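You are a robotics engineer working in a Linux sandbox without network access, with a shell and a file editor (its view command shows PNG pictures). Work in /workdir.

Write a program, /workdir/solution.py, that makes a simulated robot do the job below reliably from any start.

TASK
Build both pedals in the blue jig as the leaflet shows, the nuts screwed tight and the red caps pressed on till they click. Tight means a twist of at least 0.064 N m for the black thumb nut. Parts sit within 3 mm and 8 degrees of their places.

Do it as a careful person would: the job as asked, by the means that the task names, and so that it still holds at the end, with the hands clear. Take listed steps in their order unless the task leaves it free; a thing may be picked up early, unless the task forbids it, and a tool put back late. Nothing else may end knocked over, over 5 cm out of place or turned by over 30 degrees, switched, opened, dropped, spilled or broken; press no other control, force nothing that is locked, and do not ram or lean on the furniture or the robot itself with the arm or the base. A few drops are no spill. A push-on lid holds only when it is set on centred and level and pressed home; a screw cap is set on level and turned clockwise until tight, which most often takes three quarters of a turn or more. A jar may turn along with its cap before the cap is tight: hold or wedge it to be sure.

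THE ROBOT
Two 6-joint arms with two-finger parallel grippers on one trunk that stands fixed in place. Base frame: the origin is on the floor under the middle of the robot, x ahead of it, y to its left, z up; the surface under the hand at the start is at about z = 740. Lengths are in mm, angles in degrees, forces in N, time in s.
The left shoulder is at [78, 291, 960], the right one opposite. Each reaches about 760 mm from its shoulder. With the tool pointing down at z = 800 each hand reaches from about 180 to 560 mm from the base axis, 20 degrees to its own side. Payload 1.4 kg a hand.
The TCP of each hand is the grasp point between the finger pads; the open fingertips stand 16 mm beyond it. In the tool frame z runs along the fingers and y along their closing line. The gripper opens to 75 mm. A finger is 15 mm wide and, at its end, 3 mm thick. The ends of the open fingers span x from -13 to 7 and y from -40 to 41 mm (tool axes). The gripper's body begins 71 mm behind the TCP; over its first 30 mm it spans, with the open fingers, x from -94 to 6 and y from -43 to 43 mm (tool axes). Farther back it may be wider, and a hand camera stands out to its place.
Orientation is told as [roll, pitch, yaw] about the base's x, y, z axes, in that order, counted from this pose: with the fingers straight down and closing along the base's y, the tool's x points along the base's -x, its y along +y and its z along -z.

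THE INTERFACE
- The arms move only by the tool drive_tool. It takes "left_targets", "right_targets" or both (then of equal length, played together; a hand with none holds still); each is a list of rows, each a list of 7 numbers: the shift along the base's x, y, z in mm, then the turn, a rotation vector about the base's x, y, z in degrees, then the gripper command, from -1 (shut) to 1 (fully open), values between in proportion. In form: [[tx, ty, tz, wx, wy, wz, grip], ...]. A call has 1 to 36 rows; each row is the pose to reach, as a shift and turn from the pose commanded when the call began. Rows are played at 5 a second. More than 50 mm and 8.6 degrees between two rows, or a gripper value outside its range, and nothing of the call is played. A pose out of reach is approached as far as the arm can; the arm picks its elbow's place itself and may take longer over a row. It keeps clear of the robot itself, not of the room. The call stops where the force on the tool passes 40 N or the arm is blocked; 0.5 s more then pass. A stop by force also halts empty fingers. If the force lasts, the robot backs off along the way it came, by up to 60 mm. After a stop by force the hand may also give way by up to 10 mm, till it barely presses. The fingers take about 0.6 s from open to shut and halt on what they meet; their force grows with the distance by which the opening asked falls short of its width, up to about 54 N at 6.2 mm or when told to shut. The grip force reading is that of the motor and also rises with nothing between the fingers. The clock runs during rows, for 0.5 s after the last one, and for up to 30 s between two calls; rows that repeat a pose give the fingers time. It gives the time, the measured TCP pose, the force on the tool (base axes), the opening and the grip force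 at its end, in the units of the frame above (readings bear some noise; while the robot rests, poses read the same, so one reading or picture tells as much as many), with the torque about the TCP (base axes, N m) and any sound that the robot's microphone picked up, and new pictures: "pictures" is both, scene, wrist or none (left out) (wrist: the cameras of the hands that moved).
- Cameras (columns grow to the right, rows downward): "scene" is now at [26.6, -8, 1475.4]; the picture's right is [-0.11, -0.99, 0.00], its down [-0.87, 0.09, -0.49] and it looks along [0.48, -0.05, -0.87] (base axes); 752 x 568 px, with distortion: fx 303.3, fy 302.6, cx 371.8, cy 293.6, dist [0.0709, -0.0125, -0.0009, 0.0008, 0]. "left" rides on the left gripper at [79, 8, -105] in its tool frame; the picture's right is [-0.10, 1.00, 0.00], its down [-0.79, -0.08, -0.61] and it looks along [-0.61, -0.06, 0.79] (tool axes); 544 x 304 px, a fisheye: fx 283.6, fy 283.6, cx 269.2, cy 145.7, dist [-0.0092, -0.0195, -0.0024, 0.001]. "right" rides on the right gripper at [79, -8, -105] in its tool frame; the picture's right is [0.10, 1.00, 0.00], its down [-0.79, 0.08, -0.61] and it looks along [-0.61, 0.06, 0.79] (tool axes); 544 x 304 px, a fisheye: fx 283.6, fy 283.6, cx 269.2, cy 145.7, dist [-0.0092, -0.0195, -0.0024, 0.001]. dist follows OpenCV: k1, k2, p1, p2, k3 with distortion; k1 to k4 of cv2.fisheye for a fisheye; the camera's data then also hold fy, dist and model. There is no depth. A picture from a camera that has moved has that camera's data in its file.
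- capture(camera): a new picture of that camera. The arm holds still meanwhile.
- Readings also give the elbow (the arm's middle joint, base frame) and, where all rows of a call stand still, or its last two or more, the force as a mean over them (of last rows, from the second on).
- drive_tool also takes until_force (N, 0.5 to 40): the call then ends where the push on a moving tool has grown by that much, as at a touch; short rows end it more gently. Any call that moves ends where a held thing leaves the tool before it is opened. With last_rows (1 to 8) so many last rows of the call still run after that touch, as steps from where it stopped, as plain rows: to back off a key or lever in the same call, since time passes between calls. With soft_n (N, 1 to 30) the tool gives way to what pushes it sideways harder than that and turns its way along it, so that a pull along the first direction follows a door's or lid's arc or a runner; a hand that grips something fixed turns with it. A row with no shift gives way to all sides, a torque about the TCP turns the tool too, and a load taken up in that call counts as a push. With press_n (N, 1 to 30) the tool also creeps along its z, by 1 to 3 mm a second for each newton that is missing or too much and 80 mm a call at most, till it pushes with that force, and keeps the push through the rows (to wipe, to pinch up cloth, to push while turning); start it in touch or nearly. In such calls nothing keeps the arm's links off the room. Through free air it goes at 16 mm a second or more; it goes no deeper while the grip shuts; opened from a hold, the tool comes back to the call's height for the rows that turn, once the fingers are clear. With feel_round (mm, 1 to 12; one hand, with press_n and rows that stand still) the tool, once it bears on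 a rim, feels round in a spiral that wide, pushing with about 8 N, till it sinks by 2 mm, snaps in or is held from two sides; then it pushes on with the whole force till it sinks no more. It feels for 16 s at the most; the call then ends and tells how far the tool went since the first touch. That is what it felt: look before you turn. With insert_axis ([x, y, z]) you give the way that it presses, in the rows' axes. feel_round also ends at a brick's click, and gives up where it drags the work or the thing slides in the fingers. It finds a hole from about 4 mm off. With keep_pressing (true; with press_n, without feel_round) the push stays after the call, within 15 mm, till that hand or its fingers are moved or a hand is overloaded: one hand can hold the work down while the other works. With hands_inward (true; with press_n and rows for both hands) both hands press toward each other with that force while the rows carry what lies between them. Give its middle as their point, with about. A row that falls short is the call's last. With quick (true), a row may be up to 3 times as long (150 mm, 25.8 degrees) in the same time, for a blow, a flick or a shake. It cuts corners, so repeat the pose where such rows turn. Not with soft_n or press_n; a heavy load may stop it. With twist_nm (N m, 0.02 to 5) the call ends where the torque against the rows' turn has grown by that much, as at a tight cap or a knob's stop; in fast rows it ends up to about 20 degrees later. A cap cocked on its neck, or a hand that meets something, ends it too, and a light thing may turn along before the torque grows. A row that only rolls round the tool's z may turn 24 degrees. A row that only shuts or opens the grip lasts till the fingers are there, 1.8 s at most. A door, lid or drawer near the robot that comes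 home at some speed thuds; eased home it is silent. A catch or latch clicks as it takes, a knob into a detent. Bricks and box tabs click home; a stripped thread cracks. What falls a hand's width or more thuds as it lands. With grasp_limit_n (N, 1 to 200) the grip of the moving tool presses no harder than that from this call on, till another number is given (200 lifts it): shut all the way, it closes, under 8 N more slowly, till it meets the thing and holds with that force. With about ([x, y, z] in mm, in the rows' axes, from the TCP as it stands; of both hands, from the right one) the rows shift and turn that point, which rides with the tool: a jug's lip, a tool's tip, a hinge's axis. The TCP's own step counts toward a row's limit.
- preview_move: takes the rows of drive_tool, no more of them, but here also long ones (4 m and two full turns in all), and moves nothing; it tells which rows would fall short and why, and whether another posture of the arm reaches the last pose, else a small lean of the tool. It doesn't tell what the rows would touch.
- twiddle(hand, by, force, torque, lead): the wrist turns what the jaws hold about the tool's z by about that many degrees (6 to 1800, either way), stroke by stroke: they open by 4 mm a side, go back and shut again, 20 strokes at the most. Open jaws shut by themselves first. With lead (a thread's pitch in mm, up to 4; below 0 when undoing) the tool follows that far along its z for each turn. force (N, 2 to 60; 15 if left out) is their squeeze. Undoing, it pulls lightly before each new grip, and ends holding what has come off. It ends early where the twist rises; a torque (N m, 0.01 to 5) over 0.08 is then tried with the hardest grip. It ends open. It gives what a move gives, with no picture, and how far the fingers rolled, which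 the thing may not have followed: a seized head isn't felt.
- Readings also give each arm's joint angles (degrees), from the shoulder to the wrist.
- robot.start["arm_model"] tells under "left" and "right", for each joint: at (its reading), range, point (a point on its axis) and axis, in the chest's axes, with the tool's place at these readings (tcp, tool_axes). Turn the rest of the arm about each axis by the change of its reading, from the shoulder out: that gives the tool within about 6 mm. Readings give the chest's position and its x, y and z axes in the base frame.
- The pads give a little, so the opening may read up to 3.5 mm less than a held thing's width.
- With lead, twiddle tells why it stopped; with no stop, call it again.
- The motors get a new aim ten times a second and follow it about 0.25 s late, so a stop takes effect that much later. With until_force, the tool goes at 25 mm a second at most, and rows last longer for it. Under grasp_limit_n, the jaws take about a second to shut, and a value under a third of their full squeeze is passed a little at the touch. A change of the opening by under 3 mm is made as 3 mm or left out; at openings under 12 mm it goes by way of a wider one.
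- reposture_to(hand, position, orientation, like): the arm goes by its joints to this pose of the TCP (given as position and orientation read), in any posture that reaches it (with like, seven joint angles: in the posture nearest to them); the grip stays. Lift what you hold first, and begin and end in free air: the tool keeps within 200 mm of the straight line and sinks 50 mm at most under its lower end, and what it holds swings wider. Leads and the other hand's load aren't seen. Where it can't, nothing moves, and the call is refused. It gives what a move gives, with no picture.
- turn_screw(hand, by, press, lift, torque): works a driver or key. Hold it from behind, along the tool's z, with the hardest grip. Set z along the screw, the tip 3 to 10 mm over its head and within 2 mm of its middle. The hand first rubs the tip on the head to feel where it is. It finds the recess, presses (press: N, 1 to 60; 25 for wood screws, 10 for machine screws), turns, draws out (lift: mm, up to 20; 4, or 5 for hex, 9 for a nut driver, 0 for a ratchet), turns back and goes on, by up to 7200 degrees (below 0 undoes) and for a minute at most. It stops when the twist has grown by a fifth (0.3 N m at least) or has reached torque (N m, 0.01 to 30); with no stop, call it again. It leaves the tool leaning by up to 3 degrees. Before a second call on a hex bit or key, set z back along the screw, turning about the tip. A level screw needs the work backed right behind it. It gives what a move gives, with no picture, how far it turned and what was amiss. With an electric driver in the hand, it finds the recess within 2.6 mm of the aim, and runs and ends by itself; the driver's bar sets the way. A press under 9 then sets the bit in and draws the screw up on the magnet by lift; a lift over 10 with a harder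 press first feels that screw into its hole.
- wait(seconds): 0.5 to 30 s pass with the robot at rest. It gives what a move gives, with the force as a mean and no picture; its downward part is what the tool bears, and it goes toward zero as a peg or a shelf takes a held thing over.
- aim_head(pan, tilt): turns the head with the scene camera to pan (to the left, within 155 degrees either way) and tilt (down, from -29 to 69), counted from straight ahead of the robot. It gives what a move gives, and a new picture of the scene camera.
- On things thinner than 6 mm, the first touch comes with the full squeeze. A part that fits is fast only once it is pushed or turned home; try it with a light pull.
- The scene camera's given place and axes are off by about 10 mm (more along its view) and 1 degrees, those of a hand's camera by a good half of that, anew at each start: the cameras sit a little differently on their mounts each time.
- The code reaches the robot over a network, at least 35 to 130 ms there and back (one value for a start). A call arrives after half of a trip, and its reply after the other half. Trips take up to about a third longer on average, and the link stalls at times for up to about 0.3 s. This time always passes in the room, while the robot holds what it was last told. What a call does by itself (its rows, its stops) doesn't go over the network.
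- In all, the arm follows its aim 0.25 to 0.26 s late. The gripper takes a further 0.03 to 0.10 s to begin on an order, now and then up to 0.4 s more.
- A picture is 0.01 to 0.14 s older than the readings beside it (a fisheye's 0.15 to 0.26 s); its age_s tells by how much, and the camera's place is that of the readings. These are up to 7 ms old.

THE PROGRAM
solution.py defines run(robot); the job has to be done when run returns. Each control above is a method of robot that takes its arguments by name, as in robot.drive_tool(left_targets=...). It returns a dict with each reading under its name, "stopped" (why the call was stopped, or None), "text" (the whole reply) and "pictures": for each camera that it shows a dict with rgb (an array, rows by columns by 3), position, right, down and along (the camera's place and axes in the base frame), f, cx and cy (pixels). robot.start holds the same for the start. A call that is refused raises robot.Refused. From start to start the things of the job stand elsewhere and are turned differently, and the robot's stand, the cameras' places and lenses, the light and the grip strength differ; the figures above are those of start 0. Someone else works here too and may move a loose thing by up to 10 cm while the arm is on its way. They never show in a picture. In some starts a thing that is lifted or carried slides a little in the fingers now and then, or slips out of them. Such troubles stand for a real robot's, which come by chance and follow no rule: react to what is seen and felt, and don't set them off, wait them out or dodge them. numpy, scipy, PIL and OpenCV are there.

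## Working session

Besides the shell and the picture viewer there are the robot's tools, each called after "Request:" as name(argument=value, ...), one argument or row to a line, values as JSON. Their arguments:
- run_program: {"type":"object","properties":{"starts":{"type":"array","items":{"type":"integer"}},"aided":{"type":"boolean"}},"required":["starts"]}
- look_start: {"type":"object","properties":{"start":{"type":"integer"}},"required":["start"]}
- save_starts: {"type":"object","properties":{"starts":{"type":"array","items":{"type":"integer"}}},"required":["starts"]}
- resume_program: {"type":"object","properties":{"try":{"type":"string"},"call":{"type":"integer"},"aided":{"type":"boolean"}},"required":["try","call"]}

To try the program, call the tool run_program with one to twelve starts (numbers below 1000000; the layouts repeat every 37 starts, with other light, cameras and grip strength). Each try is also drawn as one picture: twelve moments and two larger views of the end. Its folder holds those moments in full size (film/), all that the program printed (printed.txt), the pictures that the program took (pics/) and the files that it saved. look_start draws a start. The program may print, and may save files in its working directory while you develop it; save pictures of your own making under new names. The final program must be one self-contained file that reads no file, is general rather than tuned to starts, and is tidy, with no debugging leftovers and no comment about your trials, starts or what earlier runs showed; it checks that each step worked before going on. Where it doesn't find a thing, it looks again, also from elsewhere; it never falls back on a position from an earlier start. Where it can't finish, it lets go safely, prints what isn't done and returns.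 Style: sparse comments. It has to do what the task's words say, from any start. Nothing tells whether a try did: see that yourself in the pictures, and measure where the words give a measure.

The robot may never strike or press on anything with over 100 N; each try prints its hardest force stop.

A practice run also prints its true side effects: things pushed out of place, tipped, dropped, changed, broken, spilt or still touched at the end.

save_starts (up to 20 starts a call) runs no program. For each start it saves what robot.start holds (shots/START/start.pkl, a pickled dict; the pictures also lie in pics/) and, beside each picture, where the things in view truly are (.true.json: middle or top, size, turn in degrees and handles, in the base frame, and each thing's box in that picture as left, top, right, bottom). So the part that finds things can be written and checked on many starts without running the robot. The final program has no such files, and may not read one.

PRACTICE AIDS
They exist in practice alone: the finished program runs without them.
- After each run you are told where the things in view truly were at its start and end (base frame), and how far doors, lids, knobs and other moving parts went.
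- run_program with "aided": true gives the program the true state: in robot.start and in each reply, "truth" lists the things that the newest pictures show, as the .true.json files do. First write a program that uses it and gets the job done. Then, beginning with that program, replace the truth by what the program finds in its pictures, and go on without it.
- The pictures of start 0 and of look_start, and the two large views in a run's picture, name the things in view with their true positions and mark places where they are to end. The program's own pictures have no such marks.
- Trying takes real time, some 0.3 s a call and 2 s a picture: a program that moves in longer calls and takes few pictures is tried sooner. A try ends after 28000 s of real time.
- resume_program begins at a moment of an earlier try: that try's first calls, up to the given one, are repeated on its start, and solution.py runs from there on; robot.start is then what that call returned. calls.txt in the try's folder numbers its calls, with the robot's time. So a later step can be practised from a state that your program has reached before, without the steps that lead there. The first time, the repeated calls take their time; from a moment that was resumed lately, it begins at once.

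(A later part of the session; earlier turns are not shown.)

```bash
cd /workdir; cat src/c_vision.py
```

```text
class Thing:
    """A rigid set of solids. With a hand, its pose is told in that hand's tool frame, else in the board's."""

    def __init__(self, kind, solids, pose=None, cov=None):
        self.kind, self.solids = kind, solids
        self.pose = pose or Pose()
        self.cov = cov
        self.hand = None
        self.trusted = True
        self.skin = np.vstack([solid.skin(3 if solid.radius < 100 else 12) for solid in solids])


class View:
    """A picture with its lens. The camera sits at `mount` on a carrier (tool or head) that stands at `pose`."""

    def __init__(self, picture, pose, mount=None, cov=None, hand=None):
        self.rgb = picture['rgb']
        self.f = np.array([picture['f'], picture.get('fy', picture['f'])])
        self.c = np.array([picture['cx'], picture['cy']])
        self.dist = np.array(picture.get('dist', np.zeros(5)), float)
        self.fisheye = picture.get('model') == 'fisheye'
        self.pose, self.mount, self.cov, self.hand = pose, mount or Pose(), cov, hand
        self.image = self.rgb.astype(np.float32)
        self.light = (self.image / 255) ** GAMMA
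        self.size = np.array(self.rgb.shape[1::-1])
        self.cast = np.zeros(3)
        self.riders = []
        self.slopes = {}

    @property
    def camera(self):
        return self.pose @ self.mount

    def pixels(self, q):
        d = self.dist
        if self.fisheye:
            r = np.hypot(q[..., 0], q[..., 1]) + 1e-9
            t = np.arctan2(r, q[..., 2])
            s = np.minimum(t * t, 2.0)
            t = t * (1 + s * (d[0] + s * (d[1] + s * (d[2] + s * d[3]))))
            return q[..., :2] * (t / r)[..., None] * self.f + self.c
        m = q[..., :2] / np.maximum(q[..., 2:], 1e-3)
        return self.bend(m) * self.f + self.c

    def bend(self, m):
        k1, k2, p1, p2, k3 = self.dist
        x, y = m[..., 0], m[..., 1]
        s = np.minimum(x * x + y * y, 3.0)
        k = 1 + s * (k1 + s * (k2 + s * k3))
        return np.stack([x * k + 2 * p1 * x * y + p2 * (s + 2 * x * x),
                         y * k + 2 * p2 * x * y + p1 * (s + 2 * y * y)], -1)

    def project(self, points):
        return self.pixels(self.camera.local(np.asarray(points, float)))

    def rays(self, uv):
        m, d = (np.asarray(uv, float) - self.c) / self.f, self.dist
        if self.fisheye:
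            t = seen = np.hypot(m[..., 0], m[..., 1]) + 1e-12
            for _ in range(8):
                s = np.minimum(t * t, 2.0)
                t = seen / (1 + s * (d[0] + s * (d[1] + s * (d[2] + s * d[3]))))
            q = np.concatenate([m * (np.sin(t) / seen)[..., None], np.cos(t)[..., None]], -1)
        else:
            flat = m
            for _ in range(8):
                flat = flat + m - self.bend(flat)
            q = unit(np.concatenate([flat, np.ones_like(flat[..., :1])], -1))
        return q @ self.camera.R.T

    def at_height(self, uv, z):
        eye, rays = self.camera.p, self.rays(uv)
        return eye + rays * ((z - eye[2]) / np.minimum(rays[..., 2], -1e-3))[..., None]

    def inside(self, uv, margin=3):
        ok = ((uv > margin) & (uv < self.size - 1 - margin)).all(-1)
        return ok & (np.linalg.norm((uv - self.c) / self.f, axis=-1) < (0.97 if self.fisheye else 1.6))

    def place(self, thing):
        return self.pose @ thing.pose if thing.hand is not None and thing.hand is self.hand else where(thing)

    def gradients(self, blur):
        if blur not in self.slopes:
            soft = cv2.GaussianBlur(tint(self.image).astype(np.float32), (0, 0), blur)
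            self.slopes[blur] = np.concatenate(np.gradient(soft, axis=(1, 0)), -1) * 2.5 * np.hypot(blur, 1)
        return self.slopes[blur]


def where(thing):
    return thing.pose if thing.hand is None else thing.hand.pose @ thing.pose


GAMMA = 2.2
OPPONENT = np.array([[0.3, 0.45, 0.25], [1.3, -1.3, 0], [0.65, 0.65, -1.3]])


def tint(rgb):
    """Brightness and two hues, on a log scale."""
    return np.log(rgb + 12.0) @ OPPONENT.T


def sample(image, uv):
    uv = np.asarray(uv, np.float32)
    flat = uv.reshape(-1, 2)
    x, y = np.clip(flat, 0, np.array(image.shape[1::-1]) - 1.001).T
    i, j = y.astype(int), x.astype(int)
    a, b = (x - j)[:, None], (y - i)[:, None]
    image = image.reshape(image.shape[0], image.shape[1], -1)
    out = (image[i, j] * (1 - a) + image[i, j + 1] * a) * (1 - b) + (image[i + 1, j] * (1 - a) + image[i + 1, j + 1] * a) * b
    return out.reshape(uv.shape[:-1] + (-1,))


def trace(view, things, rays):
    """Depth, expected colour, stuff and owner of what each ray meets first."""
    eye = view.camera.p
    depth, up = np.full(len(rays), np.inf), np.zeros(len(rays))
    stuff, owner = np.zeros(len(rays), int), np.full(len(rays), -1)
    for n, thing in enumerate(things):
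        pose = view.place(thing)
        e = pose.local(eye)
        for solid in thing.solids:
            to = pose.R @ (solid.centre - e)
            far = to @ to - solid.radius ** 2
            i = np.flatnonzero(rays @ to > np.sqrt(far)) if far > 0 else np.arange(len(rays))
            if len(i):
                t, normal, s = solid.cast(e, rays[i] @ pose.R)
                hit = t < depth[i]
                i = i[hit]
                depth[i], up[i], stuff[i], owner[i] = t[hit], normal[hit] @ pose.R[2], s[hit], n
    light = np.clip(up, 0, 1)[:, None]
    return depth, COLOURS[stuff, 0] * light + COLOURS[stuff, 1] * (1 - light), stuff, owner


class Edges:
    """The edges that a view should show: where, which way, and the colours expected on their two sides."""

    FIELDS = 'owner solid index step local points uv normal first second sure'.split()

    def __init__(self, view, things, only=None, spacing=4.0, faint=0.2):
        camera, parts = view.camera, []
        for n, thing in enumerate(things):
            if not thing.trusted if only is None else thing not in only:
                continue
            pose = view.place(thing)
            eye = pose.local(camera.p)
            ahead = camera.axis @ pose.R
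            for k, solid in enumerate(thing.solids):
                to = solid.centre - eye
                if solid.seen and to @ ahead > 0.35 * np.linalg.norm(to) - 1.4 * solid.radius:
                    reach = max(np.linalg.norm(to), 0.9 * solid.radius)
                    step = 1.5 ** np.round(np.log(spacing * reach / view.f[0]) / np.log(1.5))
                    step *= 2 if solid.radius > 100 else 1
                    local, tangents, ok = solid.outline(eye, step)
                    i = np.flatnonzero(ok)
                    parts.append((0 * i + n, 0 * i + k, i, 0 * i + step, local[i], pose @ local[i], tangents[i] @ pose.R.T))
        parts = parts or [(np.zeros(0, int),) * 4 + (np.zeros((0, 3)),) * 3]
        self.owner, self.solid, self.index, self.step, self.local, self.points, tangents = map(np.concatenate, zip(*parts))
        self.uv = view.project(self.points)
        along = view.project(self.points + 0.1 * tangents) - self.uv
        self.normal = unit(along)[:, ::-1] * (1, -1)
        reach = np.linalg.norm(self.points - camera.p, axis=1)
        self.keep(view.inside(self.uv) & (np.linalg.norm(along, axis=1) * reach > 0.015 * view.f[0]))
        reach = np.linalg.norm(self.points - camera.p, axis=1)
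        offsets = np.array([-1.6, -0.25, 0.25, 1.6])[:, None, None]
        rays = view.rays(self.uv + offsets * self.normal).reshape(-1, 3)
        depth, colour, stuff, owner = (a.reshape((4, -1) + a.shape[1:]) for a in trace(view, things, rays))
        colour = tint(colour)
        self.first, self.second = colour[0], colour[3]
        self.sure = np.stack([stuff[0] != OTHER, stuff[3] != OTHER], 1)
        slack = 1.0 + reach / view.f[0]
        visible = (depth[1:3].max(0) > reach - slack) & (depth[1:3].min(0) > reach - 4 * slack)
        visible &= (owner[1] == self.owner) | (owner[2] == self.owner)
        contrast = np.linalg.norm(colour[2] - colour[1], axis=1)
        clean = np.linalg.norm(colour[0] - colour[1], axis=1) + np.linalg.norm(colour[3] - colour[2], axis=1) < 0.6 * contrast
        self.keep(visible & clean & ((contrast > faint) | ~self.sure.all(1)) & self.sure.any(1))

    def keep(self, mask):
        for name in self.FIELDS:
            if hasattr(self, name):
                setattr(self, name, getattr(self, name)[mask])

    def find(self, view, reach):
        """Looks across each edge; gives how far off it shows (px) and how well it matches (0 to 1)."""
        s = np.arange(-reach - 2.5, reach + 2.6, 0.5)
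        line = self.uv[:, None] + s[:, None] * self.normal[:, None]
        aside = self.normal[:, None, ::-1] * (0.9, -0.9)
        rgb = (sample(view.image, line) + sample(view.image, line + aside) + sample(view.image, line - aside)) / 3
        colour = tint(rgb) - view.cast
        before, after = colour[:, :-8], colour[:, 8:]
        light = sum(sample(view.light, line + k * aside) for k in (-1, 0, 1)) / 3
        jump = after - before
        size = np.linalg.norm(jump, axis=2)
        expected = np.where(self.sure[:, 1:, None], self.second[:, None], after) - np.where(self.sure[:, :1, None], self.first[:, None], before)
        score = np.maximum(0, (unit(jump) * unit(expected)).sum(2)) ** 2 * size / (size + 0.3 * np.linalg.norm(expected, axis=2) + 0.06)
        for seen, wanted, sure in ((before, self.first, self.sure[:, :1]), (after, self.second, self.sure[:, 1:])):
            miss = (((seen - wanted[:, None]) / (0.9, 0.4, 0.4)) ** 2).sum(2) / (1 + 0.25 * (expected ** 2).sum(2))
            score = score * np.where(sure, 1 / (1 + 0.5 * miss), 0.8)
        way = (light[:, 8:] - light[:, :-8]) / (light[:, 8:] + light[:, :-8] + 0.004)
        whole = ((light[:, 8:] - light[:, :-8]) * way).sum(2)
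        rise = light[:, 3:] - light[:, :-3]
        rise = (rise[:, 1:] + rise[:, :-1]) / 2
        left, middle, right = ((rise[:, k:k + size.shape[1]] * way).sum(2) for k in (1, 2, 3))
        peak = (middle >= left) & (middle > right) & (middle > 0.25 * whole)
        s = s[4:-4]
        best = (score * peak * np.exp(-0.5 * (s / (0.9 * reach)) ** 2)).argmax(1)
        i = np.arange(len(best)), best
        fine = 0.25 * (left[i] - right[i]) / np.minimum(left[i] - 2 * middle[i] + right[i], -1e-6)
        return s[best] + np.clip(fine, -0.25, 0.25), (score * peak)[i]


def image_motion(view, edges, things, free):
    """How each edge point moves in the picture (2 x n) for small motions of the free views and things."""
    camera = view.camera
    q = camera.local(edges.points)
    slope = np.stack([view.pixels(q + 0.01 * d) - edges.uv for d in np.eye(3)], -1) * 100 @ camera.R.T
    J = np.zeros((len(q), 2, 6 * len(free)))
    riding = np.array([t.hand is not None and t.hand is view.hand for t in things])[edges.owner]
    for k, item in enumerate(free):
        if item is view:
            i, sign, origin, axes = ~riding, -1, view.pose.p, np.eye(3)
        elif item in things:
            i, sign, origin = edges.owner == things.index(item), 1, view.place(item).p
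            axes = view.place(item).R @ item.pose.R.T
        else:
            continue
        arm = (edges.points[i] - origin)[:, None]
        J[i, :, 6 * k:6 * k + 6] = sign * np.concatenate([slope[i] @ axes, np.cross(arm, slope[i]) @ axes], -1)
    return J


def search(view, things, item, only=None, bright=False, count=700):
    """Coarse placing of a view or a thing within its uncertainty, by trying many poses on a blurred picture."""
    edges = Edges(view, things, only, spacing=6, faint=0.35)
    if len(edges.uv) < 12:
        return
    rng = np.random.default_rng(1)
    edges.keep(rng.permutation(len(edges.uv))[:350])
    J = image_motion(view, edges, things, [item])
    known = edges.sure.all(1) | bright
    jump = edges.second - edges.first
    wanted = (edges.normal[:, :, None] * (unit(jump) / np.clip(0.6 * np.linalg.norm(jump, axis=1), 0.3, 0.8)[:, None])[:, None])
    wanted = (wanted.reshape(-1, 6) * known[:, None]).astype(np.float32)
    information = np.linalg.inv(item.cov)
    mean, cov = np.zeros(6), item.cov
    size = np.sqrt(np.einsum('nia,ab,nib->n', J, cov, J).mean())
    for blur in [b for b in (8, 8, 5, 5, 3, 3, 2, 1.5) if b < max(size, 2.1)]:
        tries = mean + rng.standard_normal((count, 6)) @ np.linalg.cholesky(cov).T
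        uv = np.clip(edges.uv + (tries @ J.reshape(-1, 6).T).reshape(count, -1, 2) + 0.5, 0, view.size - 1).astype(int)
        match = np.einsum('tnc,nc->tn', view.gradients(blur)[uv[..., 1], uv[..., 0]], wanted)
        score = np.clip(match, -0.3, 1).sum(1) / max(known.sum(), 20) - 0.002 * np.einsum('ta,ab,tb->t', tries, information, tries)
        elite = tries[np.argsort(-score)[:count // 20]]
        mean, cov = elite.mean(0), 1.3 * np.cov(elite.T) + 0.03 * cov
    item.pose = item.pose.moved(mean)


def fit(views, things, free, only=None, reaches=(6, 3, 2), start=None, noise=0.55):
    """Moves the free views and things till their edges lie on the pictures'. Gives each thing's share of edges found."""
    start = start or [item.pose for item in free]
    prior = np.zeros((6 * len(free),) * 2)
    for k, item in enumerate(free):
        prior[6 * k:6 * k + 6, 6 * k:6 * k + 6] = np.linalg.inv(item.cov)
    for reach in reaches:
        rows, misses, weights, owners = [], [], [], []
        for view in views:
            scene = things + view.riders
            edges = Edges(view, scene, only)
            miss, weight = edges.find(view, reach)
            rows.append(np.einsum('ni,nia->na', edges.normal, image_motion(view, edges, scene, free)))
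            misses.append(miss)
            weights.append(np.clip((weight - 0.08) / 0.35, 0, 1))
            owners += [scene[n] for n in edges.owner]
            view.edges, view.miss, view.weight = edges, miss, weights[-1]
        J, miss, weight = np.vstack(rows), np.concatenate(misses), np.concatenate(weights)
        offset = np.concatenate([item.pose.minus(first) for item, first in zip(free, start)] + [np.zeros(0)])
        x = np.zeros(len(offset))
        for scale in np.geomspace(reach, max(0.6, reach / 4), 6):
            w = weight / (1 + ((miss - J @ x) / scale) ** 2) ** 2 / noise ** 2
            information = prior + (J.T * w) @ J
            x = np.linalg.solve(information, J.T @ (w * miss) - prior @ offset)
        for k, item in enumerate(free):
            item.pose = item.pose.moved(x[6 * k:6 * k + 6])
    cov = np.linalg.inv(information)
    for k, item in enumerate(free):
        item.fitted = cov[6 * k:6 * k + 6, 6 * k:6 * k + 6]
    found = np.minimum(1, 2 * weight) * (np.abs(miss - J @ x) < 1.0)
    tally = {}
    for thing, f in zip(owners, found):
        tally.setdefault(thing, []).append(f)
    for thing in things + [r for view in views for r in view.riders]:
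        thing.shown = len(tally.get(thing, ()))
        thing.found = float(np.mean(tally.get(thing, 0.0)))
    return float(found.mean()) if len(found) else 0.0


def balance(view, things):
    """Finds the picture's colour cast from the wood of the board."""
    uv = np.stack(np.meshgrid(*(np.arange(8, n, 14.0) for n in view.size)), -1).reshape(-1, 2)
    _, colour, stuff, _ = trace(view, things + view.riders, view.rays(uv))
    wood = (stuff == WOOD) & view.inside(uv)
    if wood.sum() > 25:
        view.cast = np.median(tint(sample(view.image, uv[wood])) - tint(colour[wood]), 0)
    return wood.sum() > 25
```

```bash
cd /workdir; cat src/d_arm.py
```

```text
DOWN = np.diag([-1.0, 1.0, -1.0])
FULL_GAP = 75.0


class Trouble(Exception):
    """A step did not work."""


def attitude(heading, tilt):
    """Tool axes for fingers that point down, tilted toward the heading; the camera trails behind."""
    return turn(Z, heading) @ turn(Y, -tilt) @ DOWN


def spin(axis, angles, v):
    c, s = np.cos(angles)[:, None], np.sin(angles)[:, None]
    return v * c + np.cross(axis, v) * s + (v @ axis)[..., None] * axis * (1 - c)


def sweep(axis, a, b):
    return np.arctan2(np.cross(a, b) @ axis, (a * b).sum(-1) - (a @ axis) * (b @ axis))


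def camera_pose(picture):
    return Pose(picture['position'], square(np.array([picture['right'], picture['down'], picture['along']]).T))


class Arm:
    """Kinematics in the base frame; joint angles are in radians."""

    def __init__(self, model, chest):
        moving = [k for k, (low, high) in enumerate(model['range']) if high > low]
        self.at, self.range = np.radians(model['at'])[moving], np.radians(model['range'])[moving]
        self.points, self.axes = chest @ np.array(model['point'])[moving], unit(np.array(model['axis'])[moving]) @ chest.R.T
        self.tool = chest @ Pose(model['tcp'], square(np.array(model['tool_axes']).T))
        self.wrist = self.points[5] + self.axes[5] * ((self.points[4] - self.points[5]) @ self.axes[5])

    def forward(self, q):
        link, points, axes = Pose(), [], []
        for point, axis, change in zip(self.points, self.axes, q - self.at):
            points.append(link @ point)
            axes.append(link.R @ axis)
            link = link @ Pose().turned(rot(axis * change), point)
        return link @ self.tool, np.array(points), np.array(axes)

    def inverse(self, p, R):
        """Joint angles for many poses at once, and for each joint the degrees left to its limit."""
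        a, P = self.axes, self.points
        G = R @ self.tool.R.T
        wrist = p + G @ (self.wrist - self.tool.p) - P[0]
        d0 = sweep(a[0], self.wrist - P[0], wrist)
        roll, side = spin(a[0], -d0, G @ a[5]), spin(a[0], -d0, G @ a[4])
        u, v = a[1] @ a[5], a[1] @ np.cross(a[4], a[5])
        d4 = np.arcsin(np.clip(roll @ a[1] * np.sign(v) / np.hypot(u, v), -1, 1)) - np.arctan(u / v)
        pitch = sweep(a[1], spin(a[4], d4, a[5]), roll)
        d5 = sweep(a[5], a[4], spin(a[4], -d4, spin(a[1], -pitch, side)))
        span = P[0] + spin(a[0], -d0, wrist) - spin(a[1], pitch, self.wrist - P[3]) - P[1]
        upper, fore = P[2] - P[1], P[3] - P[2]
        lengths = np.linalg.norm(upper) * np.linalg.norm(fore)
        bend = np.arccos(np.clip(((span * span).sum(1) - upper @ upper - fore @ fore) / (2 * lengths), -1, 1))
        bent = sweep(a[1], upper, fore)
        d2 = np.sign(bent) * bend - bent
        d1 = sweep(a[1], upper + spin(a[1], d2, fore), span)
        q = wrap(self.at + np.c_[d0, d1, d2, pitch - d1 - d2, d4, d5] - self.range.mean(1), 2 * np.pi) + self.range.mean(1)
        room = np.degrees(np.minimum(q - self.range[:, 0], self.range[:, 1] - q))
        room[:, 2] = np.minimum(room[:, 2], np.degrees(bend) - 18)
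        room[:, 0] = np.minimum(room[:, 0], (np.hypot(wrist[:, 0], wrist[:, 1]) - 90) / 3)
        return q, room

    def joints(self, pose):
        return self.inverse(pose.p[None], pose.R[None])[0][0]


class Hand:
    """One arm. A Kalman filter, fed by pictures, tells how the true pose differs from the one that the motors read."""

    SPREADS = np.r_[np.radians([1.2, 1.2, 1.2, 2, 2, 2, 0, 0.08, 0.12, 0.5, 0.5, 0, 0, 0, 0, 0.3, 0.3, 0, 0.08]),
                    8, 8, 8, np.radians([0.5, 0.5, 1, 0.12, 0.12, 0.2, 0.35, 0.3, 0.25])]
    BACKLASH = np.radians(0.15)

    def __init__(self, cell, side):
        self.cell, self.robot, self.side = cell, cell.robot, side
        start = self.robot.start
        self.arm = Arm(start['arm_model'][side], Pose(start['chest position'], square(np.array(start['chest axes']).T)))
        self.x, self.P = np.zeros(len(self.SPREADS)), np.diag(self.SPREADS ** 2)
        self.x[18] = self.BACKLASH
        self.q, self.slack, self.load, self.parked = None, 0.0, None, False
        self.hear(start)
        self.sent, self.opening = self.read, FULL_GAP
        self.lens = self.mount = self.read.inv() @ camera_pose(start['pictures'][side])
        self.shapes = {}

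    def hear(self, reply):
        roll, pitch, yaw = reply[self.side + '_orientation']
        self.gap, self.force = reply[self.side + '_finger_gap'], np.array(reply[self.side + '_contact_force'])
        self.note(Pose(reply[self.side + '_position'], turn(Z, yaw) @ turn(Y, pitch) @ turn(X, roll) @ DOWN))

    def note(self, read):
        q = self.arm.joints(read)
        if self.q is not None:
            self.slack = float(np.clip(self.slack + (q - self.q)[0] / self.BACKLASH, -1, 1))
            keep = np.ones(len(self.x))
            keep[-6:] = 0.9 * np.exp(-np.abs(q - self.q) / np.radians(12))
            self.x, self.P = self.x * keep, self.P * np.outer(keep, keep) + np.diag((1 - keep ** 2) * self.SPREADS ** 2)
        self.read, self.q = read, q

    def effects(self, q, slack):
        """How joint offsets, sag, backlash, the board's place and free play each move the tool."""
        tool, points, axes = self.arm.forward(q)
        J = np.vstack([np.cross(axes, tool.p - points).T, axes.T])
        masses = [((points[1] + points[2]) / 2, 12, 2), ((points[2] + points[3]) / 2, 10, 3), (points[3], 4, 3),
                  (points[5], 4, 5), ((points[5] + tool.p) / 2, 6, 6)]
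        torque = sum(weight / 1000 * (np.cross(at - points, -Z) * axes).sum(1) * (np.arange(6) < carriers)
                     for at, weight, carriers in masses)
        return np.hstack([J, J * (torque - (0, 9, 4.5, 0.3, 0, 0)), J * np.tanh(torque / 0.1), -J[:, :1] * slack,
                          lever(tool.p - self.cell.base.p), J])

    @property
    def pose(self):
        return self.cell.base.inv() @ self.read.moved(self.effects(self.q, self.slack) @ self.x)

    def doubt(self):
        H = both(self.cell.base.R.T) @ self.effects(self.q, self.slack)
        return H, H @ self.P @ H.T + spread(0.25, 0.08)

    def learn(self, pose, cov):
        H, S = self.doubt()
        K = self.P @ H.T @ np.linalg.inv(S)
        self.x = self.x + K @ pose.minus(self.pose)
        self.P = self.P - K @ (S - cov) @ K.T
        self.P = (self.P + self.P.T) / 2

    def aims(self, poses):
        """The readings at which the hand truly has these poses."""
        last, slack, error, aims = self.q, self.slack, self.effects(self.q, self.slack) @ self.x, []
        for pose in poses:
            true = self.cell.base @ pose
            for k in range(3):
                q = self.arm.joints(true.moved(-error))
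                if k == 1 and abs(q[0] - last[0]) > np.radians(0.03):
                    slack = np.sign(q[0] - last[0])
                error = self.effects(q, slack) @ self.x
            last = q
            aims.append(true.moved(-error))
        return aims

    def drive(self, poses, gap=None, pace=25.0, trim=0.3, dwell=1, **options):
        """Goes through these true poses, `pace` mm a row. `trim` is the share of the arm's lag that is made up for."""
        self.opening = self.opening if gap is None else gap
        self.parked = False
        origin = self.sent.moved(trim * self.read.minus(self.sent))
        rows, last = [], origin
        for aim in self.aims(poses) or [origin]:
            step = aim.minus(last)
            count = int(max(np.linalg.norm(step[:3]) / pace, np.degrees(np.linalg.norm(step[3:])) / 6.5)) + 1
            rows += [last.moved(step * (k + 1) / count) for k in range(count)]
            last = aim
        rows += [last] * dwell
        grip = float(np.clip(2 * self.opening / FULL_GAP - 1, -1, 1))
        for k in range(0, len(rows), 36):
            steps = [row.minus(origin) for row in rows[k:k + 36]]
            targets = [[*map(float, np.r_[step[:3], np.degrees(step[3:])]), grip] for step in steps]
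            reply = self.robot.drive_tool(**{self.side + '_targets': targets}, **options)
            self.hear(reply)
            origin = rows[k:k + 36][-1]
            self.sent = self.read if reply['stopped'] or 'press_n' in options else origin
            if reply['stopped']:
                break
        return reply

    def reach(self, p, R):
        """For poses in the board's frame: joint angles, and a cost that is endless out of reach."""
        q, room = self.arm.inverse(self.cell.base @ p, self.cell.base.R @ R)
        return q, np.where(room.min(1) > 6, (np.maximum(0, 1 - room / 28) ** 2).sum(1) * 3, np.inf)

    def shape(self, gap):
        gap = round(gap)
        if gap not in self.shapes:
            self.shapes[gap] = Bulk(hand_solids(gap, self.lens))
        return self.shapes[gap]

    def fingers(self):
        fingers = Thing('fingers', finger_solids(self.gap))
        fingers.hand, fingers.trusted = self, False
        return fingers

    def view(self):
        picture = self.robot.capture(camera=self.side)['pictures'][self.side]
        view = View(picture, self.pose, self.mount, self.doubt()[1], self)
        view.riders = [self.fingers()]
        return view

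    def calibrate(self, picture):
        """Finds where the camera truly sits from the outline of the open fingers."""
        view = View(picture, Pose(), self.mount, None, self)
        fingers = self.fingers()
        fingers.cov, fingers.trusted = spread(5, 0.35), True
        backdrop = Thing('backdrop', [box((-3000, 3000), (-3000, 3000), (60, 70), OTHER, False)])
        search(view, [fingers, backdrop], fingers, bright=True)
        found = fit([view], [fingers], [fingers], reaches=(5, 3, 2, 2), start=[Pose()], noise=0.4)
        if found > 0.5:
            self.mount = fingers.pose.inv() @ self.mount
        return found
```

```bash
cd /workdir; cat src/e_plan.py src/f_cell.py
```

```text
SPARE = 4.5  # room between an open finger and the part
SYMMETRY = {'spindle': 60, 'body': 180, 'reflector': 180}


class Bulk:
    """Convex blocks that move together."""

    def __init__(self, blocks):
        self.blocks = blocks
        most = max(len(block.planes) for block in blocks)
        self.planes = np.stack([np.resize(block.planes, (most, 4)) for block in blocks], 1).astype(np.float32)
        self.skin = np.vstack([block.skin(15) for block in blocks] + [block.corners for block in blocks])

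    def carrying(self, thing, pose):
        corners = [(x, y, z) for x, y, z in itertools.product(*zip(thing.skin.min(0), thing.skin.max(0)))]
        return Bulk(self.blocks + [Block(pose @ corners, OTHER)])


class Room:
    """What a hand must keep clear of."""

    def __init__(self, things):
        self.points = np.vstack([where(thing) @ thing.skin for thing in things])
        self.slabs = [(where(thing), solid) for thing in things for solid in thing.solids if solid.radius > 100]

    def clearance(self, pose, bulk, most=20.0):
        skin = pose @ bulk.skin
        near = self.points[((self.points > skin.min(0) - most) & (self.points < skin.max(0) + most)).all(1)]
        gaps = [solid.distance(at.local(skin)).min() for at, solid in self.slabs]
        if len(near):
            local = np.vstack([pose.local(near).T, np.ones(len(near))]).astype(np.float32)
            gaps.append((bulk.planes @ local).max(0).min())
        return float(min(most, *gaps))


class Grip:
    """The tool's pose in a part's frame when it holds the part at a point, `depth` along the fingers."""

    def __init__(self, point, R, width, depth, cost):
        self.pose = Pose(point - R @ (0.3, 0, depth), R)
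        self.point, self.width, self.cost = np.array(point, float), width, cost
        self.opening = min(FULL_GAP, width + 2 * SPARE)


def grips_for(kind):
    upright, around = range(-40, 51, 5), [t for t in range(-140, 141, 10)]
    if kind in RINGS:
        _, r, _, h, _ = RINGS[kind]
        corner = lambda tilt: 6 * abs(np.sin(np.radians(tilt)))
        return [Grip(Z * h / 2, attitude(0, t), 2 * r, np.clip(14 - (h / 2 + below - corner(t)) / np.cos(np.radians(t)), 5, most), cost)
                for t in upright for below, most, cost in ((3, 10, 0), (-1.3, 13, 3))]
    if kind == 'spindle':
        return [Grip(Z * z, attitude(a, t), width, 5, cost) for a in range(0, 60, 10) for t in upright
                for z, width, cost in ((60, 8.9, 0), (98, 6.9, 0.7))]
    if kind == 'reflector':
        return [Grip(Z * 53, attitude(a, t), width, 8, cost) for t in upright for a, width, cost in ((0, 6.6, 0), (90, 13.7, 0.5))]
    if kind == 'cap':
        return [Grip(Z * z, attitude(0, t), 26, depth, cost) for t in range(-140, 141, 5)
                for z, depth, cost in ((15, 5, 0), (15, 9, 0.7))]
    grips = [Grip(Z * 71, attitude(a, t), 25.8, depth, cost) for a in range(0, 180, 15) for t in (upright if a % 90 else around)
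             for depth, cost in ((7, 0), (10, 0.7))]
    grips += [Grip(Z * z, attitude(0, t), 20.2, 8, 0.3) for z in (24, 36, 46) for t in around if abs(t) > 35]
    grips += [Grip((0, y, 56), attitude(90, t), 19.3, 6, 1.5) for y in (-36.6, 36.6) for t in around]
    return grips + [Grip((0, y, 34.9), turn(X, 90) @ attitude(0, t), 61.8, 7, 2) for y in (-36.6, 36.6) for t in range(0, 360, 15)]


GRIPS = {kind: grips_for(kind) for kind in SHAPES}


class Stop:
    """A place where a part is taken or left: it moves upright over `rise`, and is let go at one of the heights in `drops`."""

    def __init__(self, pose, rise, drops=(0.0,), cost=0.0):
        self.pose, self.rise, self.drops, self.cost = pose, rise, drops, cost


class Leg:
    """One carry: which hand, which grip, and the part's pose at both ends."""

    def __init__(self, hand, grip, source, stop, target, drop, cost):
        self.hand, self.grip, self.source, self.stop, self.target, self.drop, self.cost = hand, grip, source, stop, target, drop, cost


def awkwardness(R):
    """A hand sees best, and sags least, when it points down with a slight tilt."""
    tilt = np.degrees(np.arctan2(-R[:, 2, 0], -R[:, 2, 2])) - 12
    return (tilt / np.where(tilt > 0, 24, 40)) ** 2 + 12 * R[:, 2, 1] ** 2


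class Router:
    """Finds the cheapest carries that take a part to a goal, setting it down on the way where one grip cannot do."""

    def __init__(self, cell, thing, others, start, goals, spots=(), banned=()):
        self.thing, self.room, self.stops = thing, Room(others), [start, *goals, *spots]
        self.goals = 1 + len(goals)
        self.grips = GRIPS[thing.kind]
        self.hands = cell.hands
        self.turns = [Pose(R=turn(Z, a)) for a in range(0, 360, SYMMETRY.get(thing.kind, 15))]
        self.own = Room([Thing(thing.kind, thing.solids)]) if thing.kind in ('body', 'spindle') else None
        held = [[spun @ grip.pose for spun in self.turns] for grip in self.grips]
        p, R = np.array([[h.p for h in row] for row in held]), np.array([[h.R for h in row] for row in held])
        self.cost = np.full((len(self.stops), len(self.hands)) + p.shape[:2], np.inf)
        for n, stop in enumerate(self.stops):
            at, axes = stop.pose @ p, stop.pose.R @ R
            usable = (axes[..., 2, 2] < -0.55) & (np.abs(axes[..., 2, 1]) < 0.4)
            at, axes = at[usable], axes[usable]
            for h, hand in enumerate(self.hands):
                low, high = (hand.reach(at + Z * z, axes)[1] for z in (stop.drops[0], stop.rise + 12))
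                self.cost[n, h][usable] = awkwardness(axes) + (low + high) / 2 + stop.cost
        for hand, grip in banned:
            self.cost[0, self.hands.index(hand), [g for g, other in enumerate(self.grips) if alike(grip, other)]] += 4
        self.cost = (self.cost + np.array([grip.cost for grip in self.grips])[:, None] / 2).reshape(len(self.stops), -1, len(self.turns))
        self.best, self.checked = self.cost.min(2), {}

    def parts(self, n, k, s):
        return self.stops[n], self.hands[k // len(self.grips)], self.grips[k % len(self.grips)], self.stops[n].pose @ self.turns[s]

    def check(self, n, k, s):
        stop, hand, grip, pose = self.parts(n, k, s)
        bulk, tool = hand.shape(grip.opening), pose @ grip.pose
        if self.own and self.own.clearance(grip.pose, bulk) < 1.5:
            self.cost[:, k] = self.best[:, k] = np.inf
            return
        penalty = np.inf
        for drop in stop.drops:
            gap = self.room.clearance(tool.shifted(Z * drop), bulk)
            if gap > (0.8 if drop == stop.drops[-1] else 2.0):
                above = min(self.room.clearance(tool.shifted(Z * z), bulk) for z in np.arange(drop + 8, stop.rise + 35, 16))
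                if above > 2:
                    penalty = 1.5 * (1 - min(gap, 5) / 5) ** 2 + 2 * (1 - min(above, 10) / 10) ** 2 + 0.04 * (drop - stop.drops[0])
                break
        self.checked[n, k, s] = drop
        self.cost[n, k, s] += penalty
        self.best[n, k] = self.cost[n, k].min()

    def cheapest(self, most_legs):
        value, trail, best = self.best[0], [], (np.inf, [])
        for _ in range(most_legs):
            total = value + self.best
            via, arrival = total.argmin(1), total.min(1)
            n = 1 + int(arrival[1:self.goals].argmin())
            if arrival[n] < best[0]:
                chain = [(n, via[n])]
                for came, origin in reversed(trail):
                    m = origin[chain[-1][1]]
                    chain += [(m, chain[-1][1]), (m, came[m])]
                best = arrival[n], [(0, chain[-1][1])] + chain[::-1]
            if len(self.stops) == self.goals:
                break
            onward = (arrival[:, None] + self.best + 3)[self.goals:]
            trail.append((via, onward.argmin(0) + self.goals))
            value = onward.min(0)
        return best

    def legs(self, most_legs=1):
        for _ in range(6000):
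            cost, chain = self.cheapest(most_legs)
            chain = [(n, k, int(self.cost[n, k].argmin())) for n, k in chain]
            unchecked = [key for key in chain if key not in self.checked]
            if not unchecked:
                return [Leg(*self.parts(*a)[1:], self.stops[b[0]], self.parts(*b)[3], self.checked[b], cost)
                        for a, b in zip(chain[::2], chain[1::2])]
            for key in unchecked:
                self.check(*key)
        return []


def alike(a, b):
    difference = a.pose.minus(b.pose)
    return np.linalg.norm(a.point - b.point) < 5 and np.degrees(np.linalg.norm(difference[3:])) < 18


def free_path(hand, goal, room, bulk):
    """Poses that lead to the goal clear of the room: up, across by the joints, and down."""
    start, base = hand.pose, hand.cell.base.inv()
    ends = []
    for pose in (start, goal):
        least = min(room.clearance(pose, bulk), 3) - 0.5
        lifts = [pose]
        for z in range(15, 181, 15):
            lifted = pose.shifted(Z * z)
            if np.isinf(hand.reach(lifted.p[None], lifted.R[None])[1][0]) or room.clearance(lifted, bulk) < least:
                break
            lifts.append(lifted)
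        ends.append(lifts)
    options = [(15 * (i + j) + 4 * bulge, i, j, bulge) for i in (0, 2, 4, 7, 10, 12) for j in (0, 2, 4, 7, 10, 12) for bulge in (0, 15, 30, 50)]
    options = sorted({(c, min(i, len(ends[0]) - 1), min(j, len(ends[1]) - 1), b) for c, i, j, b in options})
    for margin in (14, 7):
        tried = set()
        for _, i, j, bulge in options:
            if (i, j, bulge) in tried:
                continue
            tried.add((i, j, bulge))
            a, b = ends[0][i], ends[1][j]
            qa, qb = (hand.reach(pose.p[None], pose.R[None])[0][0] for pose in (a, b))
            count = int(max(np.linalg.norm(a.p - b.p) / 12, np.degrees(np.abs(qa - qb).max()) / 4, bulge / 1.2)) + 1
            floors = [room.clearance(pose, bulk) - 0.5 for pose in (a, b)]
            path = {}
            for k in sorted(range(1, count), key=lambda k: -(k & -k)):
                t = k / count
                q = qa + t * (qb - qa) - np.radians(bulge) * np.sin(np.pi * t) * np.eye(6)[1]
                pose = path[k] = base @ hand.arm.forward(q)[0]
                needed = min(margin, *(floor + 0.2 * np.linalg.norm(pose.p - end.p) for floor, end in zip(floors, (a, b))))
                if q[1] < hand.arm.range[1, 0] + 0.2 or room.clearance(pose, bulk) < needed:
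                    break
            else:
                return [a] * (2 if i else 0) + [path[k] for k in range(2, count - 1, 2)] + [b] * (2 if j else 0) + [goal]
    raise Trouble('no free way for the %s hand' % hand.side)


class Cell:
    """The workplace as the robot knows it."""

    def __init__(self, robot):
        self.robot = robot
        self.base = Pose((350, 0, TABLE_HEIGHT + THICKNESS))
        self.hands = [Hand(self, side) for side in ('left', 'right')]
        self.board = Thing('board', board_solids())
        self.table = Thing('table', [box((-130, 520), (-700, 700), (-60, -THICKNESS), OTHER, False)])
        self.shelf = Thing('shelf', [box((-150, 146), (-480, 480), (TABLE_HEIGHT + 60, TABLE_HEIGHT + 146), OTHER, False)])
        self.parts = [Thing(kind, SHAPES[kind], Pose(place), spread((0.3, 0.3, 0.2), 0.6)) for kind, place in HOMES]
        self.ghosts = []

    def settle(self, base):
        self.base = base
        self.shelf.pose = base.inv()

    def scene(self):
        return [self.board] + self.parts

    def obstacles(self, *but):
        return [self.board, self.table, self.shelf] + [p for p in self.parts if p not in but and p.hand is None] + self.ghosts

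    def park(self, hand):
        if not hand.parked:
            side = np.sign(hand.arm.points[0, 1])
            self.travel(hand, self.base.inv() @ Pose((250, 460 * side, TABLE_HEIGHT + 250), attitude(20 * side, 10)), FULL_GAP)
            hand.parked = True

    def travel(self, hand, goal, gap=None):
        """Takes a hand through free air to a pose; the fingers go to `gap` on the way."""
        bulk = hand.shape(hand.opening if hand.load is None else max(hand.gap, 0))
        if hand.load is not None:
            bulk = bulk.carrying(hand.load, hand.load.pose)
        elif gap is not None:
            bulk = Bulk(bulk.blocks + hand.shape(gap).blocks) if abs(gap - hand.opening) > 1 else bulk
        room = Room(self.obstacles())
        if gap is not None and hand.load is None and room.clearance(hand.pose, bulk) < 2:
            self.travel(hand, goal)
            reply = hand.drive([goal], gap, dwell=3)
        else:
            reply = hand.drive(free_path(hand, goal, room, bulk), gap, pace=30)
        if reply['stopped'] or np.linalg.norm(hand.pose.p - goal.p) > 15:
            raise Trouble('the %s hand did not get through: %s' % (hand.side, reply['stopped']))

    def look(self, hand, *free):
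        """Takes a picture, and corrects from it the hand's pose and those of the given things."""
        view = hand.view()
        scene = self.scene()
        expected, poses = view.pose, [thing.pose for thing in free]
        cov = view.cov
        for widen in (0, 1):
            view.pose, view.cov = expected, cov + widen * spread(8, 1.5)
            for thing, pose in zip(free, poses):
                thing.pose = pose
            if widen or np.sqrt(np.trace(cov[:3, :3])) > 3.5:
                search(view, scene + view.riders, view, only=[t for t in scene if t.trusted and t.hand is None])
            balance(view, scene)
            found = fit([view], scene, [view, *free], reaches=(7, 4, 2.5, 2), start=[expected] + poses)
            if found > 0.5:
                break
        note('look', hand, view, expected, found, free, poses) #DEV
        if found > 0.35:
            hand.P[19:22, 19:22] += widen * 25 * np.eye(3)
            hand.learn(view.pose, view.fitted + spread(0.2, 0.06) / 2)
        return view
```

```bash
cd /workdir; cat dev/hooks.py dev/x1.py dev/lib.py; ls runs runs/008_start0 | head -150
```

```text
import pickle, time as _time
LOG=[]; _T0=_time.time()
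def f1(v): return '['+' '.join('%.1f'%a for a in np.ravel(v))+']'
def f6(e): return f1(e[:3])+f1(np.degrees(e[3:]))
def say(*a): print(*a,flush=True)
def note(tag,hand,view,expected,found,free,poses):
    n=len(LOG); cell=hand.cell
    rec=dict(n=n,side=hand.side,rgb=view.rgb,lens=(view.f,view.c,view.dist,view.fisheye),pose=(view.pose.p,view.pose.R),expected=(expected.p,expected.R),mount=(view.mount.p,view.mount.R),cov=view.cov,gap=hand.gap,
        read=(hand.read.p,hand.read.R),q=hand.q,slack=hand.slack,base=(cell.base.p,cell.base.R),found=found,
        edges=(view.edges.uv.astype('f2'),view.miss.astype('f2'),view.weight.astype('f2')),uv=view.edges.uv.astype('f4'),
        parts=[(t.kind,t.pose.p,t.pose.R,t.hand is not None,t.trusted,t in free,t.cov,poses[free.index(t)].p if t in free else None,poses[free.index(t)].R if t in free else None) for t in cell.parts])
    LOG.append(n); pickle.dump(rec,open('look_%03d.pkl'%n,'wb'))
    say('  #%d %s %d %.2f e%s'%(n,hand.side[0],len(view.miss),found,f6(view.pose.minus(expected))),*['| %s %d %.2f d%s'%(t.kind,t.shown,t.found,f6(t.pose.minus(p))) for t,p in zip(free,poses)])
def cheat(cell):
    truth=cell.robot.start['truth']
    O=np.mean([t['centre'] for t in truth if t['name']=='large pedal bearing'],0); O[2]=752
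    cell.settle(Pose(O))
    for t in truth:
        if t['name']=='pedal body': cell.parts.append(Thing('body',SHAPES['body'],Pose(np.array(t['centre'])-O-Z*40,turn(Z,t['yaw']+90)),spread(.7,.7)))


SQUEEZE = {'seal': 10, 'cap': 20}
def hd(R): return round(np.degrees(np.arctan2(-R[0,1],R[1,1]))),round(np.degrees(np.arctan2(-R[2,0],-R[2,2])))
def st(hand,r=None): return 'gap %.1f F%s lag%s %s'%(hand.gap,f1(hand.force),f1(hand.read.minus(hand.sent)[:3]),(r['stopped'] or '') if r else '')+(' '.join(l for l in r['text'].split('\n') if 'sound' in l or 'hear' in l) if r else '')
def pick(c,thing,leg):
    hand,grip=leg.hand,leg.grip
    for o in c.hands:
        if o is not hand: c.park(o)
    held=thing.pose.inv()@leg.source@grip.pose
    c.travel(hand,(thing.pose@held).shifted(Z*30),grip.opening)
    c.look(hand,thing)
    for k in range(4):
        g=thing.pose@held
        hand.drive([g.shifted(Z*22),g] if k==0 else [g],pace=8,trim=.3 if k==0 else .8)
        c.look(hand,thing); e=hand.pose.minus(thing.pose@held); say('  at grasp',f6(e))
        if np.linalg.norm(e[:3])<1: break
    r=hand.drive([],0,dwell=7,trim=0,grasp_limit_n=SQUEEZE.get(thing.kind,30)); say('  shut',st(hand,r),r[hand.side+'_grip_force'])
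    c.look(hand,thing)
    thing.pose=hand.pose.inv()@thing.pose; thing.hand=hand; hand.load=thing
    A=lever(thing.pose.p-thing.pose@grip.point); thing.cov=A@spread((.6,.3,.6),(1,2,1))@A.T
    r=hand.drive([hand.pose.shifted(Z*(20 if thing.kind in RINGS else 30))],pace=8); say('  lifted',st(hand,r))
    c.look(hand,thing)
def tool_for(thing,leg,target):
    if thing.kind in SYMMETRY: return target@thing.pose.inv()
    R=(leg.target@leg.grip.pose).R; R=swing(R@thing.pose.axis,target.axis)@R
    return Pose(target.p-R@thing.pose.p,R)
def place(c,thing,leg,heights,guide=None):
    hand=leg.hand; free=[thing]+([guide] if guide else [])
    def tgt(z):
        if guide is None: return leg.target.shifted(Z*z)
        return Pose(guide.pose@(0,0,leg.target.p[2]+z-guide.pose.p[2]),swing(Z,guide.pose.axis)@leg.target.R)
    c.travel(hand,tool_for(thing,leg,tgt(leg.stop.rise+8)))
    c.look(hand,*free)
    for z,tries,tol in heights:
        for k in range(tries):
            r=hand.drive([tool_for(thing,leg,tgt(z))],pace=4,trim=.8 if k else .2)
            c.look(hand,*free); e=where(thing).minus(tgt(z)); say('  z',z,'err',f6(e),st(hand,r))
            if np.hypot(*e[:2])<tol: break
    thing.pose=where(thing); thing.hand=hand.load=None
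    r=hand.drive([],leg.grip.opening,dwell=5,trim=0); say('  open',st(hand,r))
    thing.pose=Pose(tgt(0).p,tgt(0).R); thing.cov=spread((.3,.3,1.5),1)
    c.look(hand,*free); say('  lies',f1(thing.pose.p),f1(np.degrees(rotvec(thing.pose.R))))
    hand.drive([hand.pose.shifted(Z*max(30,leg.stop.rise-leg.drop+10))],pace=12)
    c.look(hand,*free); say('  lies',f1(thing.pose.p),f1(np.degrees(rotvec(thing.pose.R))))
def do(c,kind,s,z,rise,drops,heights,guide=None,y=0):
    th=max([p for p in c.parts if p.kind==kind and not getattr(p,'done',0)],key=lambda p:p.pose.p[1]*s)
    leg,=Router(c,th,c.obstacles(th),Stop(th.pose,15),[Stop(Pose((JIG_X,s*64+y,z)),rise,drops)]).legs()
    say(kind,s,leg.hand.side,hd((leg.source@leg.grip.pose).R),hd((leg.target@leg.grip.pose).R),leg.drop,f1(leg.grip.point))
    pick(c,th,leg); place(c,th,leg,[h for h in heights if h[0]>leg.drop]+[(leg.drop,1,1)],guide); th.done=1
    return th
def run(robot):
    c=Cell(robot); cheat(c)
    for h in c.hands: say('cal',h.calibrate(robot.start['pictures'][h.side]))
    L,R=c.hands; c.park(R)
    c.travel(L,Pose((60,60,70),attitude(-20,0)),30); c.look(L)
    for z in (30,20,17,15,13,11,9,30):
        r=L.drive([Pose((60,60,z),attitude(-20,0))],pace=3,trim=0); c.look(L); say('touch',z,f1(L.pose.p),st(L,r))
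    S={}
    for s in(1,-1):
        S[s]=do(c,'spindle',s,2,24,(0,),[(23,4,.5),(14,2,.5),(9,2,.5),(5,1,1)])
        A=lever(-Z*10); S[s].cov=A@spread(.2,1)@A.T
    for s in(1,-1): do(c,'seal',s,22,104,np.arange(0,50,4.),[(104,3,1),(90,1,1),(60,1,1)],S[s])
    for s in(1,-1): do(c,'large bearing',s,26,100,np.arange(0,50,4.),[(100,3,1),(86,1,1),(60,1,1)],S[s])
    for s in(1,-1): do(c,'body',s,26,100,(0,),[(100,3,1),(80,1,1),(40,1,1),(16,3,.6),(9,2,.5),(4,1,1)],S[s])
import sys,pickle,glob,json,os,time
for _f in sorted(glob.glob('/workdir/src/[a-y]_*.py')): exec(compile(open(_f).read(),_f,'exec'))
from PIL import Image
np.set_printoptions(precision=2,suppress=True,linewidth=200)
class Fake:
    def __init__(s,n): s.start=pickle.load(open(f'/workdir/shots/{n}/start.pkl','rb'))
def draw(v,sc=2,crop=None,dots=True):
    im=cv2.resize(v.rgb,None,fx=sc,fy=sc,interpolation=cv2.INTER_CUBIC)
    if dots:
      for u,n,m,w in zip(v.edges.uv,v.edges.normal,v.miss,v.weight):
        c=(0,255,0) if w>.3 and abs(m)<1 else (255,0,255) if w>.3 else (255,0,0)
        cv2.circle(im,tuple(np.round(((u+.5)*sc-.5)*8).astype(int)),9,c,-1,cv2.LINE_AA,3)
    if v.fisheye: im=im[::-1,::-1]
    if crop: im=im[int(crop[1]*sc):int(crop[3]*sc),int(crop[0]*sc):int(crop[2]*sc)]
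    return np.ascontiguousarray(im)
def sheet(ims,cols,f='/workdir/pics/a.png'):
    w=max(i.shape[1] for i in ims);h=max(i.shape[0] for i in ims)
    M=Image.new('RGB',(w*min(cols,len(ims)),h*((len(ims)+cols-1)//cols)))
    for k,i in enumerate(ims): M.paste(Image.fromarray(np.ascontiguousarray(i)),(k%cols*w,k//cols*h))
    M.save(f)
runs:
002_start1
004_start0
005_start10
005_start15
005_start16
005_start2
005_start26
005_start3
005_start7
005_start8
006_start0
006_start4
007_start0
008_start0

runs/008_start0:
calls.txt
film
film.png
look_000.pkl
look_001.pkl
look_002.pkl
look_003.pkl
look_004.pkl
look_005.pkl
look_006.pkl
look_007.pkl
look_008.pkl
look_009.pkl
look_010.pkl
look_011.pkl
look_012.pkl
look_013.pkl
look_014.pkl
look_015.pkl
look_016.pkl
look_017.pkl
look_018.pkl
look_019.pkl
look_020.pkl
look_021.pkl
look_022.pkl
look_023.pkl
look_024.pkl
look_025.pkl
look_026.pkl
look_027.pkl
look_028.pkl
look_029.pkl
look_030.pkl
look_031.pkl
look_032.pkl
look_033.pkl
look_034.pkl
look_035.pkl
look_036.pkl
look_037.pkl
look_038.pkl
look_039.pkl
look_040.pkl
look_041.pkl
look_042.pkl
look_043.pkl
look_044.pkl
look_045.pkl
look_046.pkl
look_047.pkl
look_048.pkl
look_049.pkl
look_050.pkl
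look_051.pkl
look_052.pkl
look_053.pkl
look_054.pkl
look_055.pkl
look_056.pkl
look_057.pkl
look_058.pkl
look_059.pkl
look_060.pkl
look_061.pkl
look_062.pkl
look_063.pkl
look_064.pkl
look_065.pkl
look_066.pkl
look_067.pkl
look_068.pkl
look_069.pkl
look_070.pkl
look_071.pkl
look_072.pkl
look_073.pkl
look_074.pkl
look_075.pkl
look_076.pkl
look_077.pkl
look_078.pkl
look_079.pkl
look_080.pkl
look_081.pkl
look_082.pkl
look_083.pkl
look_084.pkl
look_085.pkl
look_086.pkl
look_087.pkl
look_088.pkl
look_089.pkl
look_090.pkl
look_091.pkl
look_092.pkl
look_093.pkl
look_094.pkl
look_095.pkl
look_096.pkl
look_097.pkl
pics
printed.txt
solution.py
```

```bash
cd /workdir; tail -8 runs/008_start0/calls.txt | cut -c1-400; tail -25 runs/008_start0/printed.txt | cut -c1-250; ls start0 start0/pics; ls runs/008_start0/film
```

```text
198 254.8 s drive_tool
199 254.8 s capture
200 257.6 s drive_tool
201 257.6 s capture
202 259.5 s drive_tool
203 259.6 s capture
204 266.8 s drive_tool
205 267.8 s drive_tool
  #94 l 1063 0.68 e[0.5 0.7 0.1][-0.0 -0.1 0.2] | body 343 0.46 d[-0.2 -0.0 -0.1][0.2 0.3 0.2]
  at grasp [0.9 0.5 1.3][-0.2 -0.5 0.1]
  #95 l 1069 0.67 e[0.1 0.4 -0.1][-0.1 0.0 0.1] | body 344 0.46 d[0.0 -0.1 -0.0][-0.0 0.0 -0.0]
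  at grasp [0.1 0.7 -0.2][0.0 -0.1 0.0]
  shut gap 25.4 F[-0.4 0.4 1.1] lag[0.3 -0.3 0.0]  25.8
  #96 l 1048 0.67 e[-0.2 -0.6 0.1][-0.1 0.0 -0.1] | body 325 0.44 d[0.2 -0.2 -0.0][0.4 0.1 2.6]
  lifted gap 25.4 F[0.4 0.3 -2.1] lag[-1.1 1.1 -3.4] 
  #97 l 1035 0.67 e[-0.2 0.1 -0.6][0.0 0.1 0.0] | body 335 0.42 d[0.1 0.0 -0.0][-0.1 0.1 -0.2]
Traceback (most recent call last):
  File "solution.py", line 1220, in run
    for s in(1,-1): do(c,'body',s,26,100,(0,),[(100,3,1),(80,1,1),(40,1,1),(16,3,.6),(9,2,.5),(4,1,1)],S[s])
                    ~~^^^^^^^^^^^^^^^^^^^^^^^^^^^^^^^^^^^^^^^^^^^^^^^^^^^^^^^^^^^^^^^^^^^^^^^^^^^^^^^^^^^^^^
  File "solution.py", line 1205, in do
    pick(c,th,leg); place(c,th,leg,[h for h in heights if h[0]>leg.drop]+[(leg.drop,1,1)],guide); th.done=1
                    ~~~~~^^^^^^^^^^^^^^^^^^^^^^^^^^^^^^^^^^^^^^^^^^^^^^^^^^^^^^^^^^^^^^^^^^^^^^^
  File "solution.py", line 1188, in place
    c.travel(hand,tool_for(thing,leg,tgt(leg.stop.rise+8)))
    ~~~~~~~~^^^^^^^^^^^^^^^^^^^^^^^^^^^^^^^^^^^^^^^^^^^^^^^
  File "solution.py", line 1114, in travel
    raise Trouble('the %s hand did not get through: %s' % (hand.side, reply['stopped']))
<run_path>.Trouble: the left hand did not get through: None
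start0:
pics

start0/pics:
000_left.json
000_left.png
000_right.json
000_right.png
000_scene.json
000_scene.png
00_0s.png
01_18s.png
02_38s.png
03_55s.png
04_77s.png
05_99s.png
06_117s.png
07_140s.png
08_168s.png
09_201s.png
10_239s.png
11_268s.png
```

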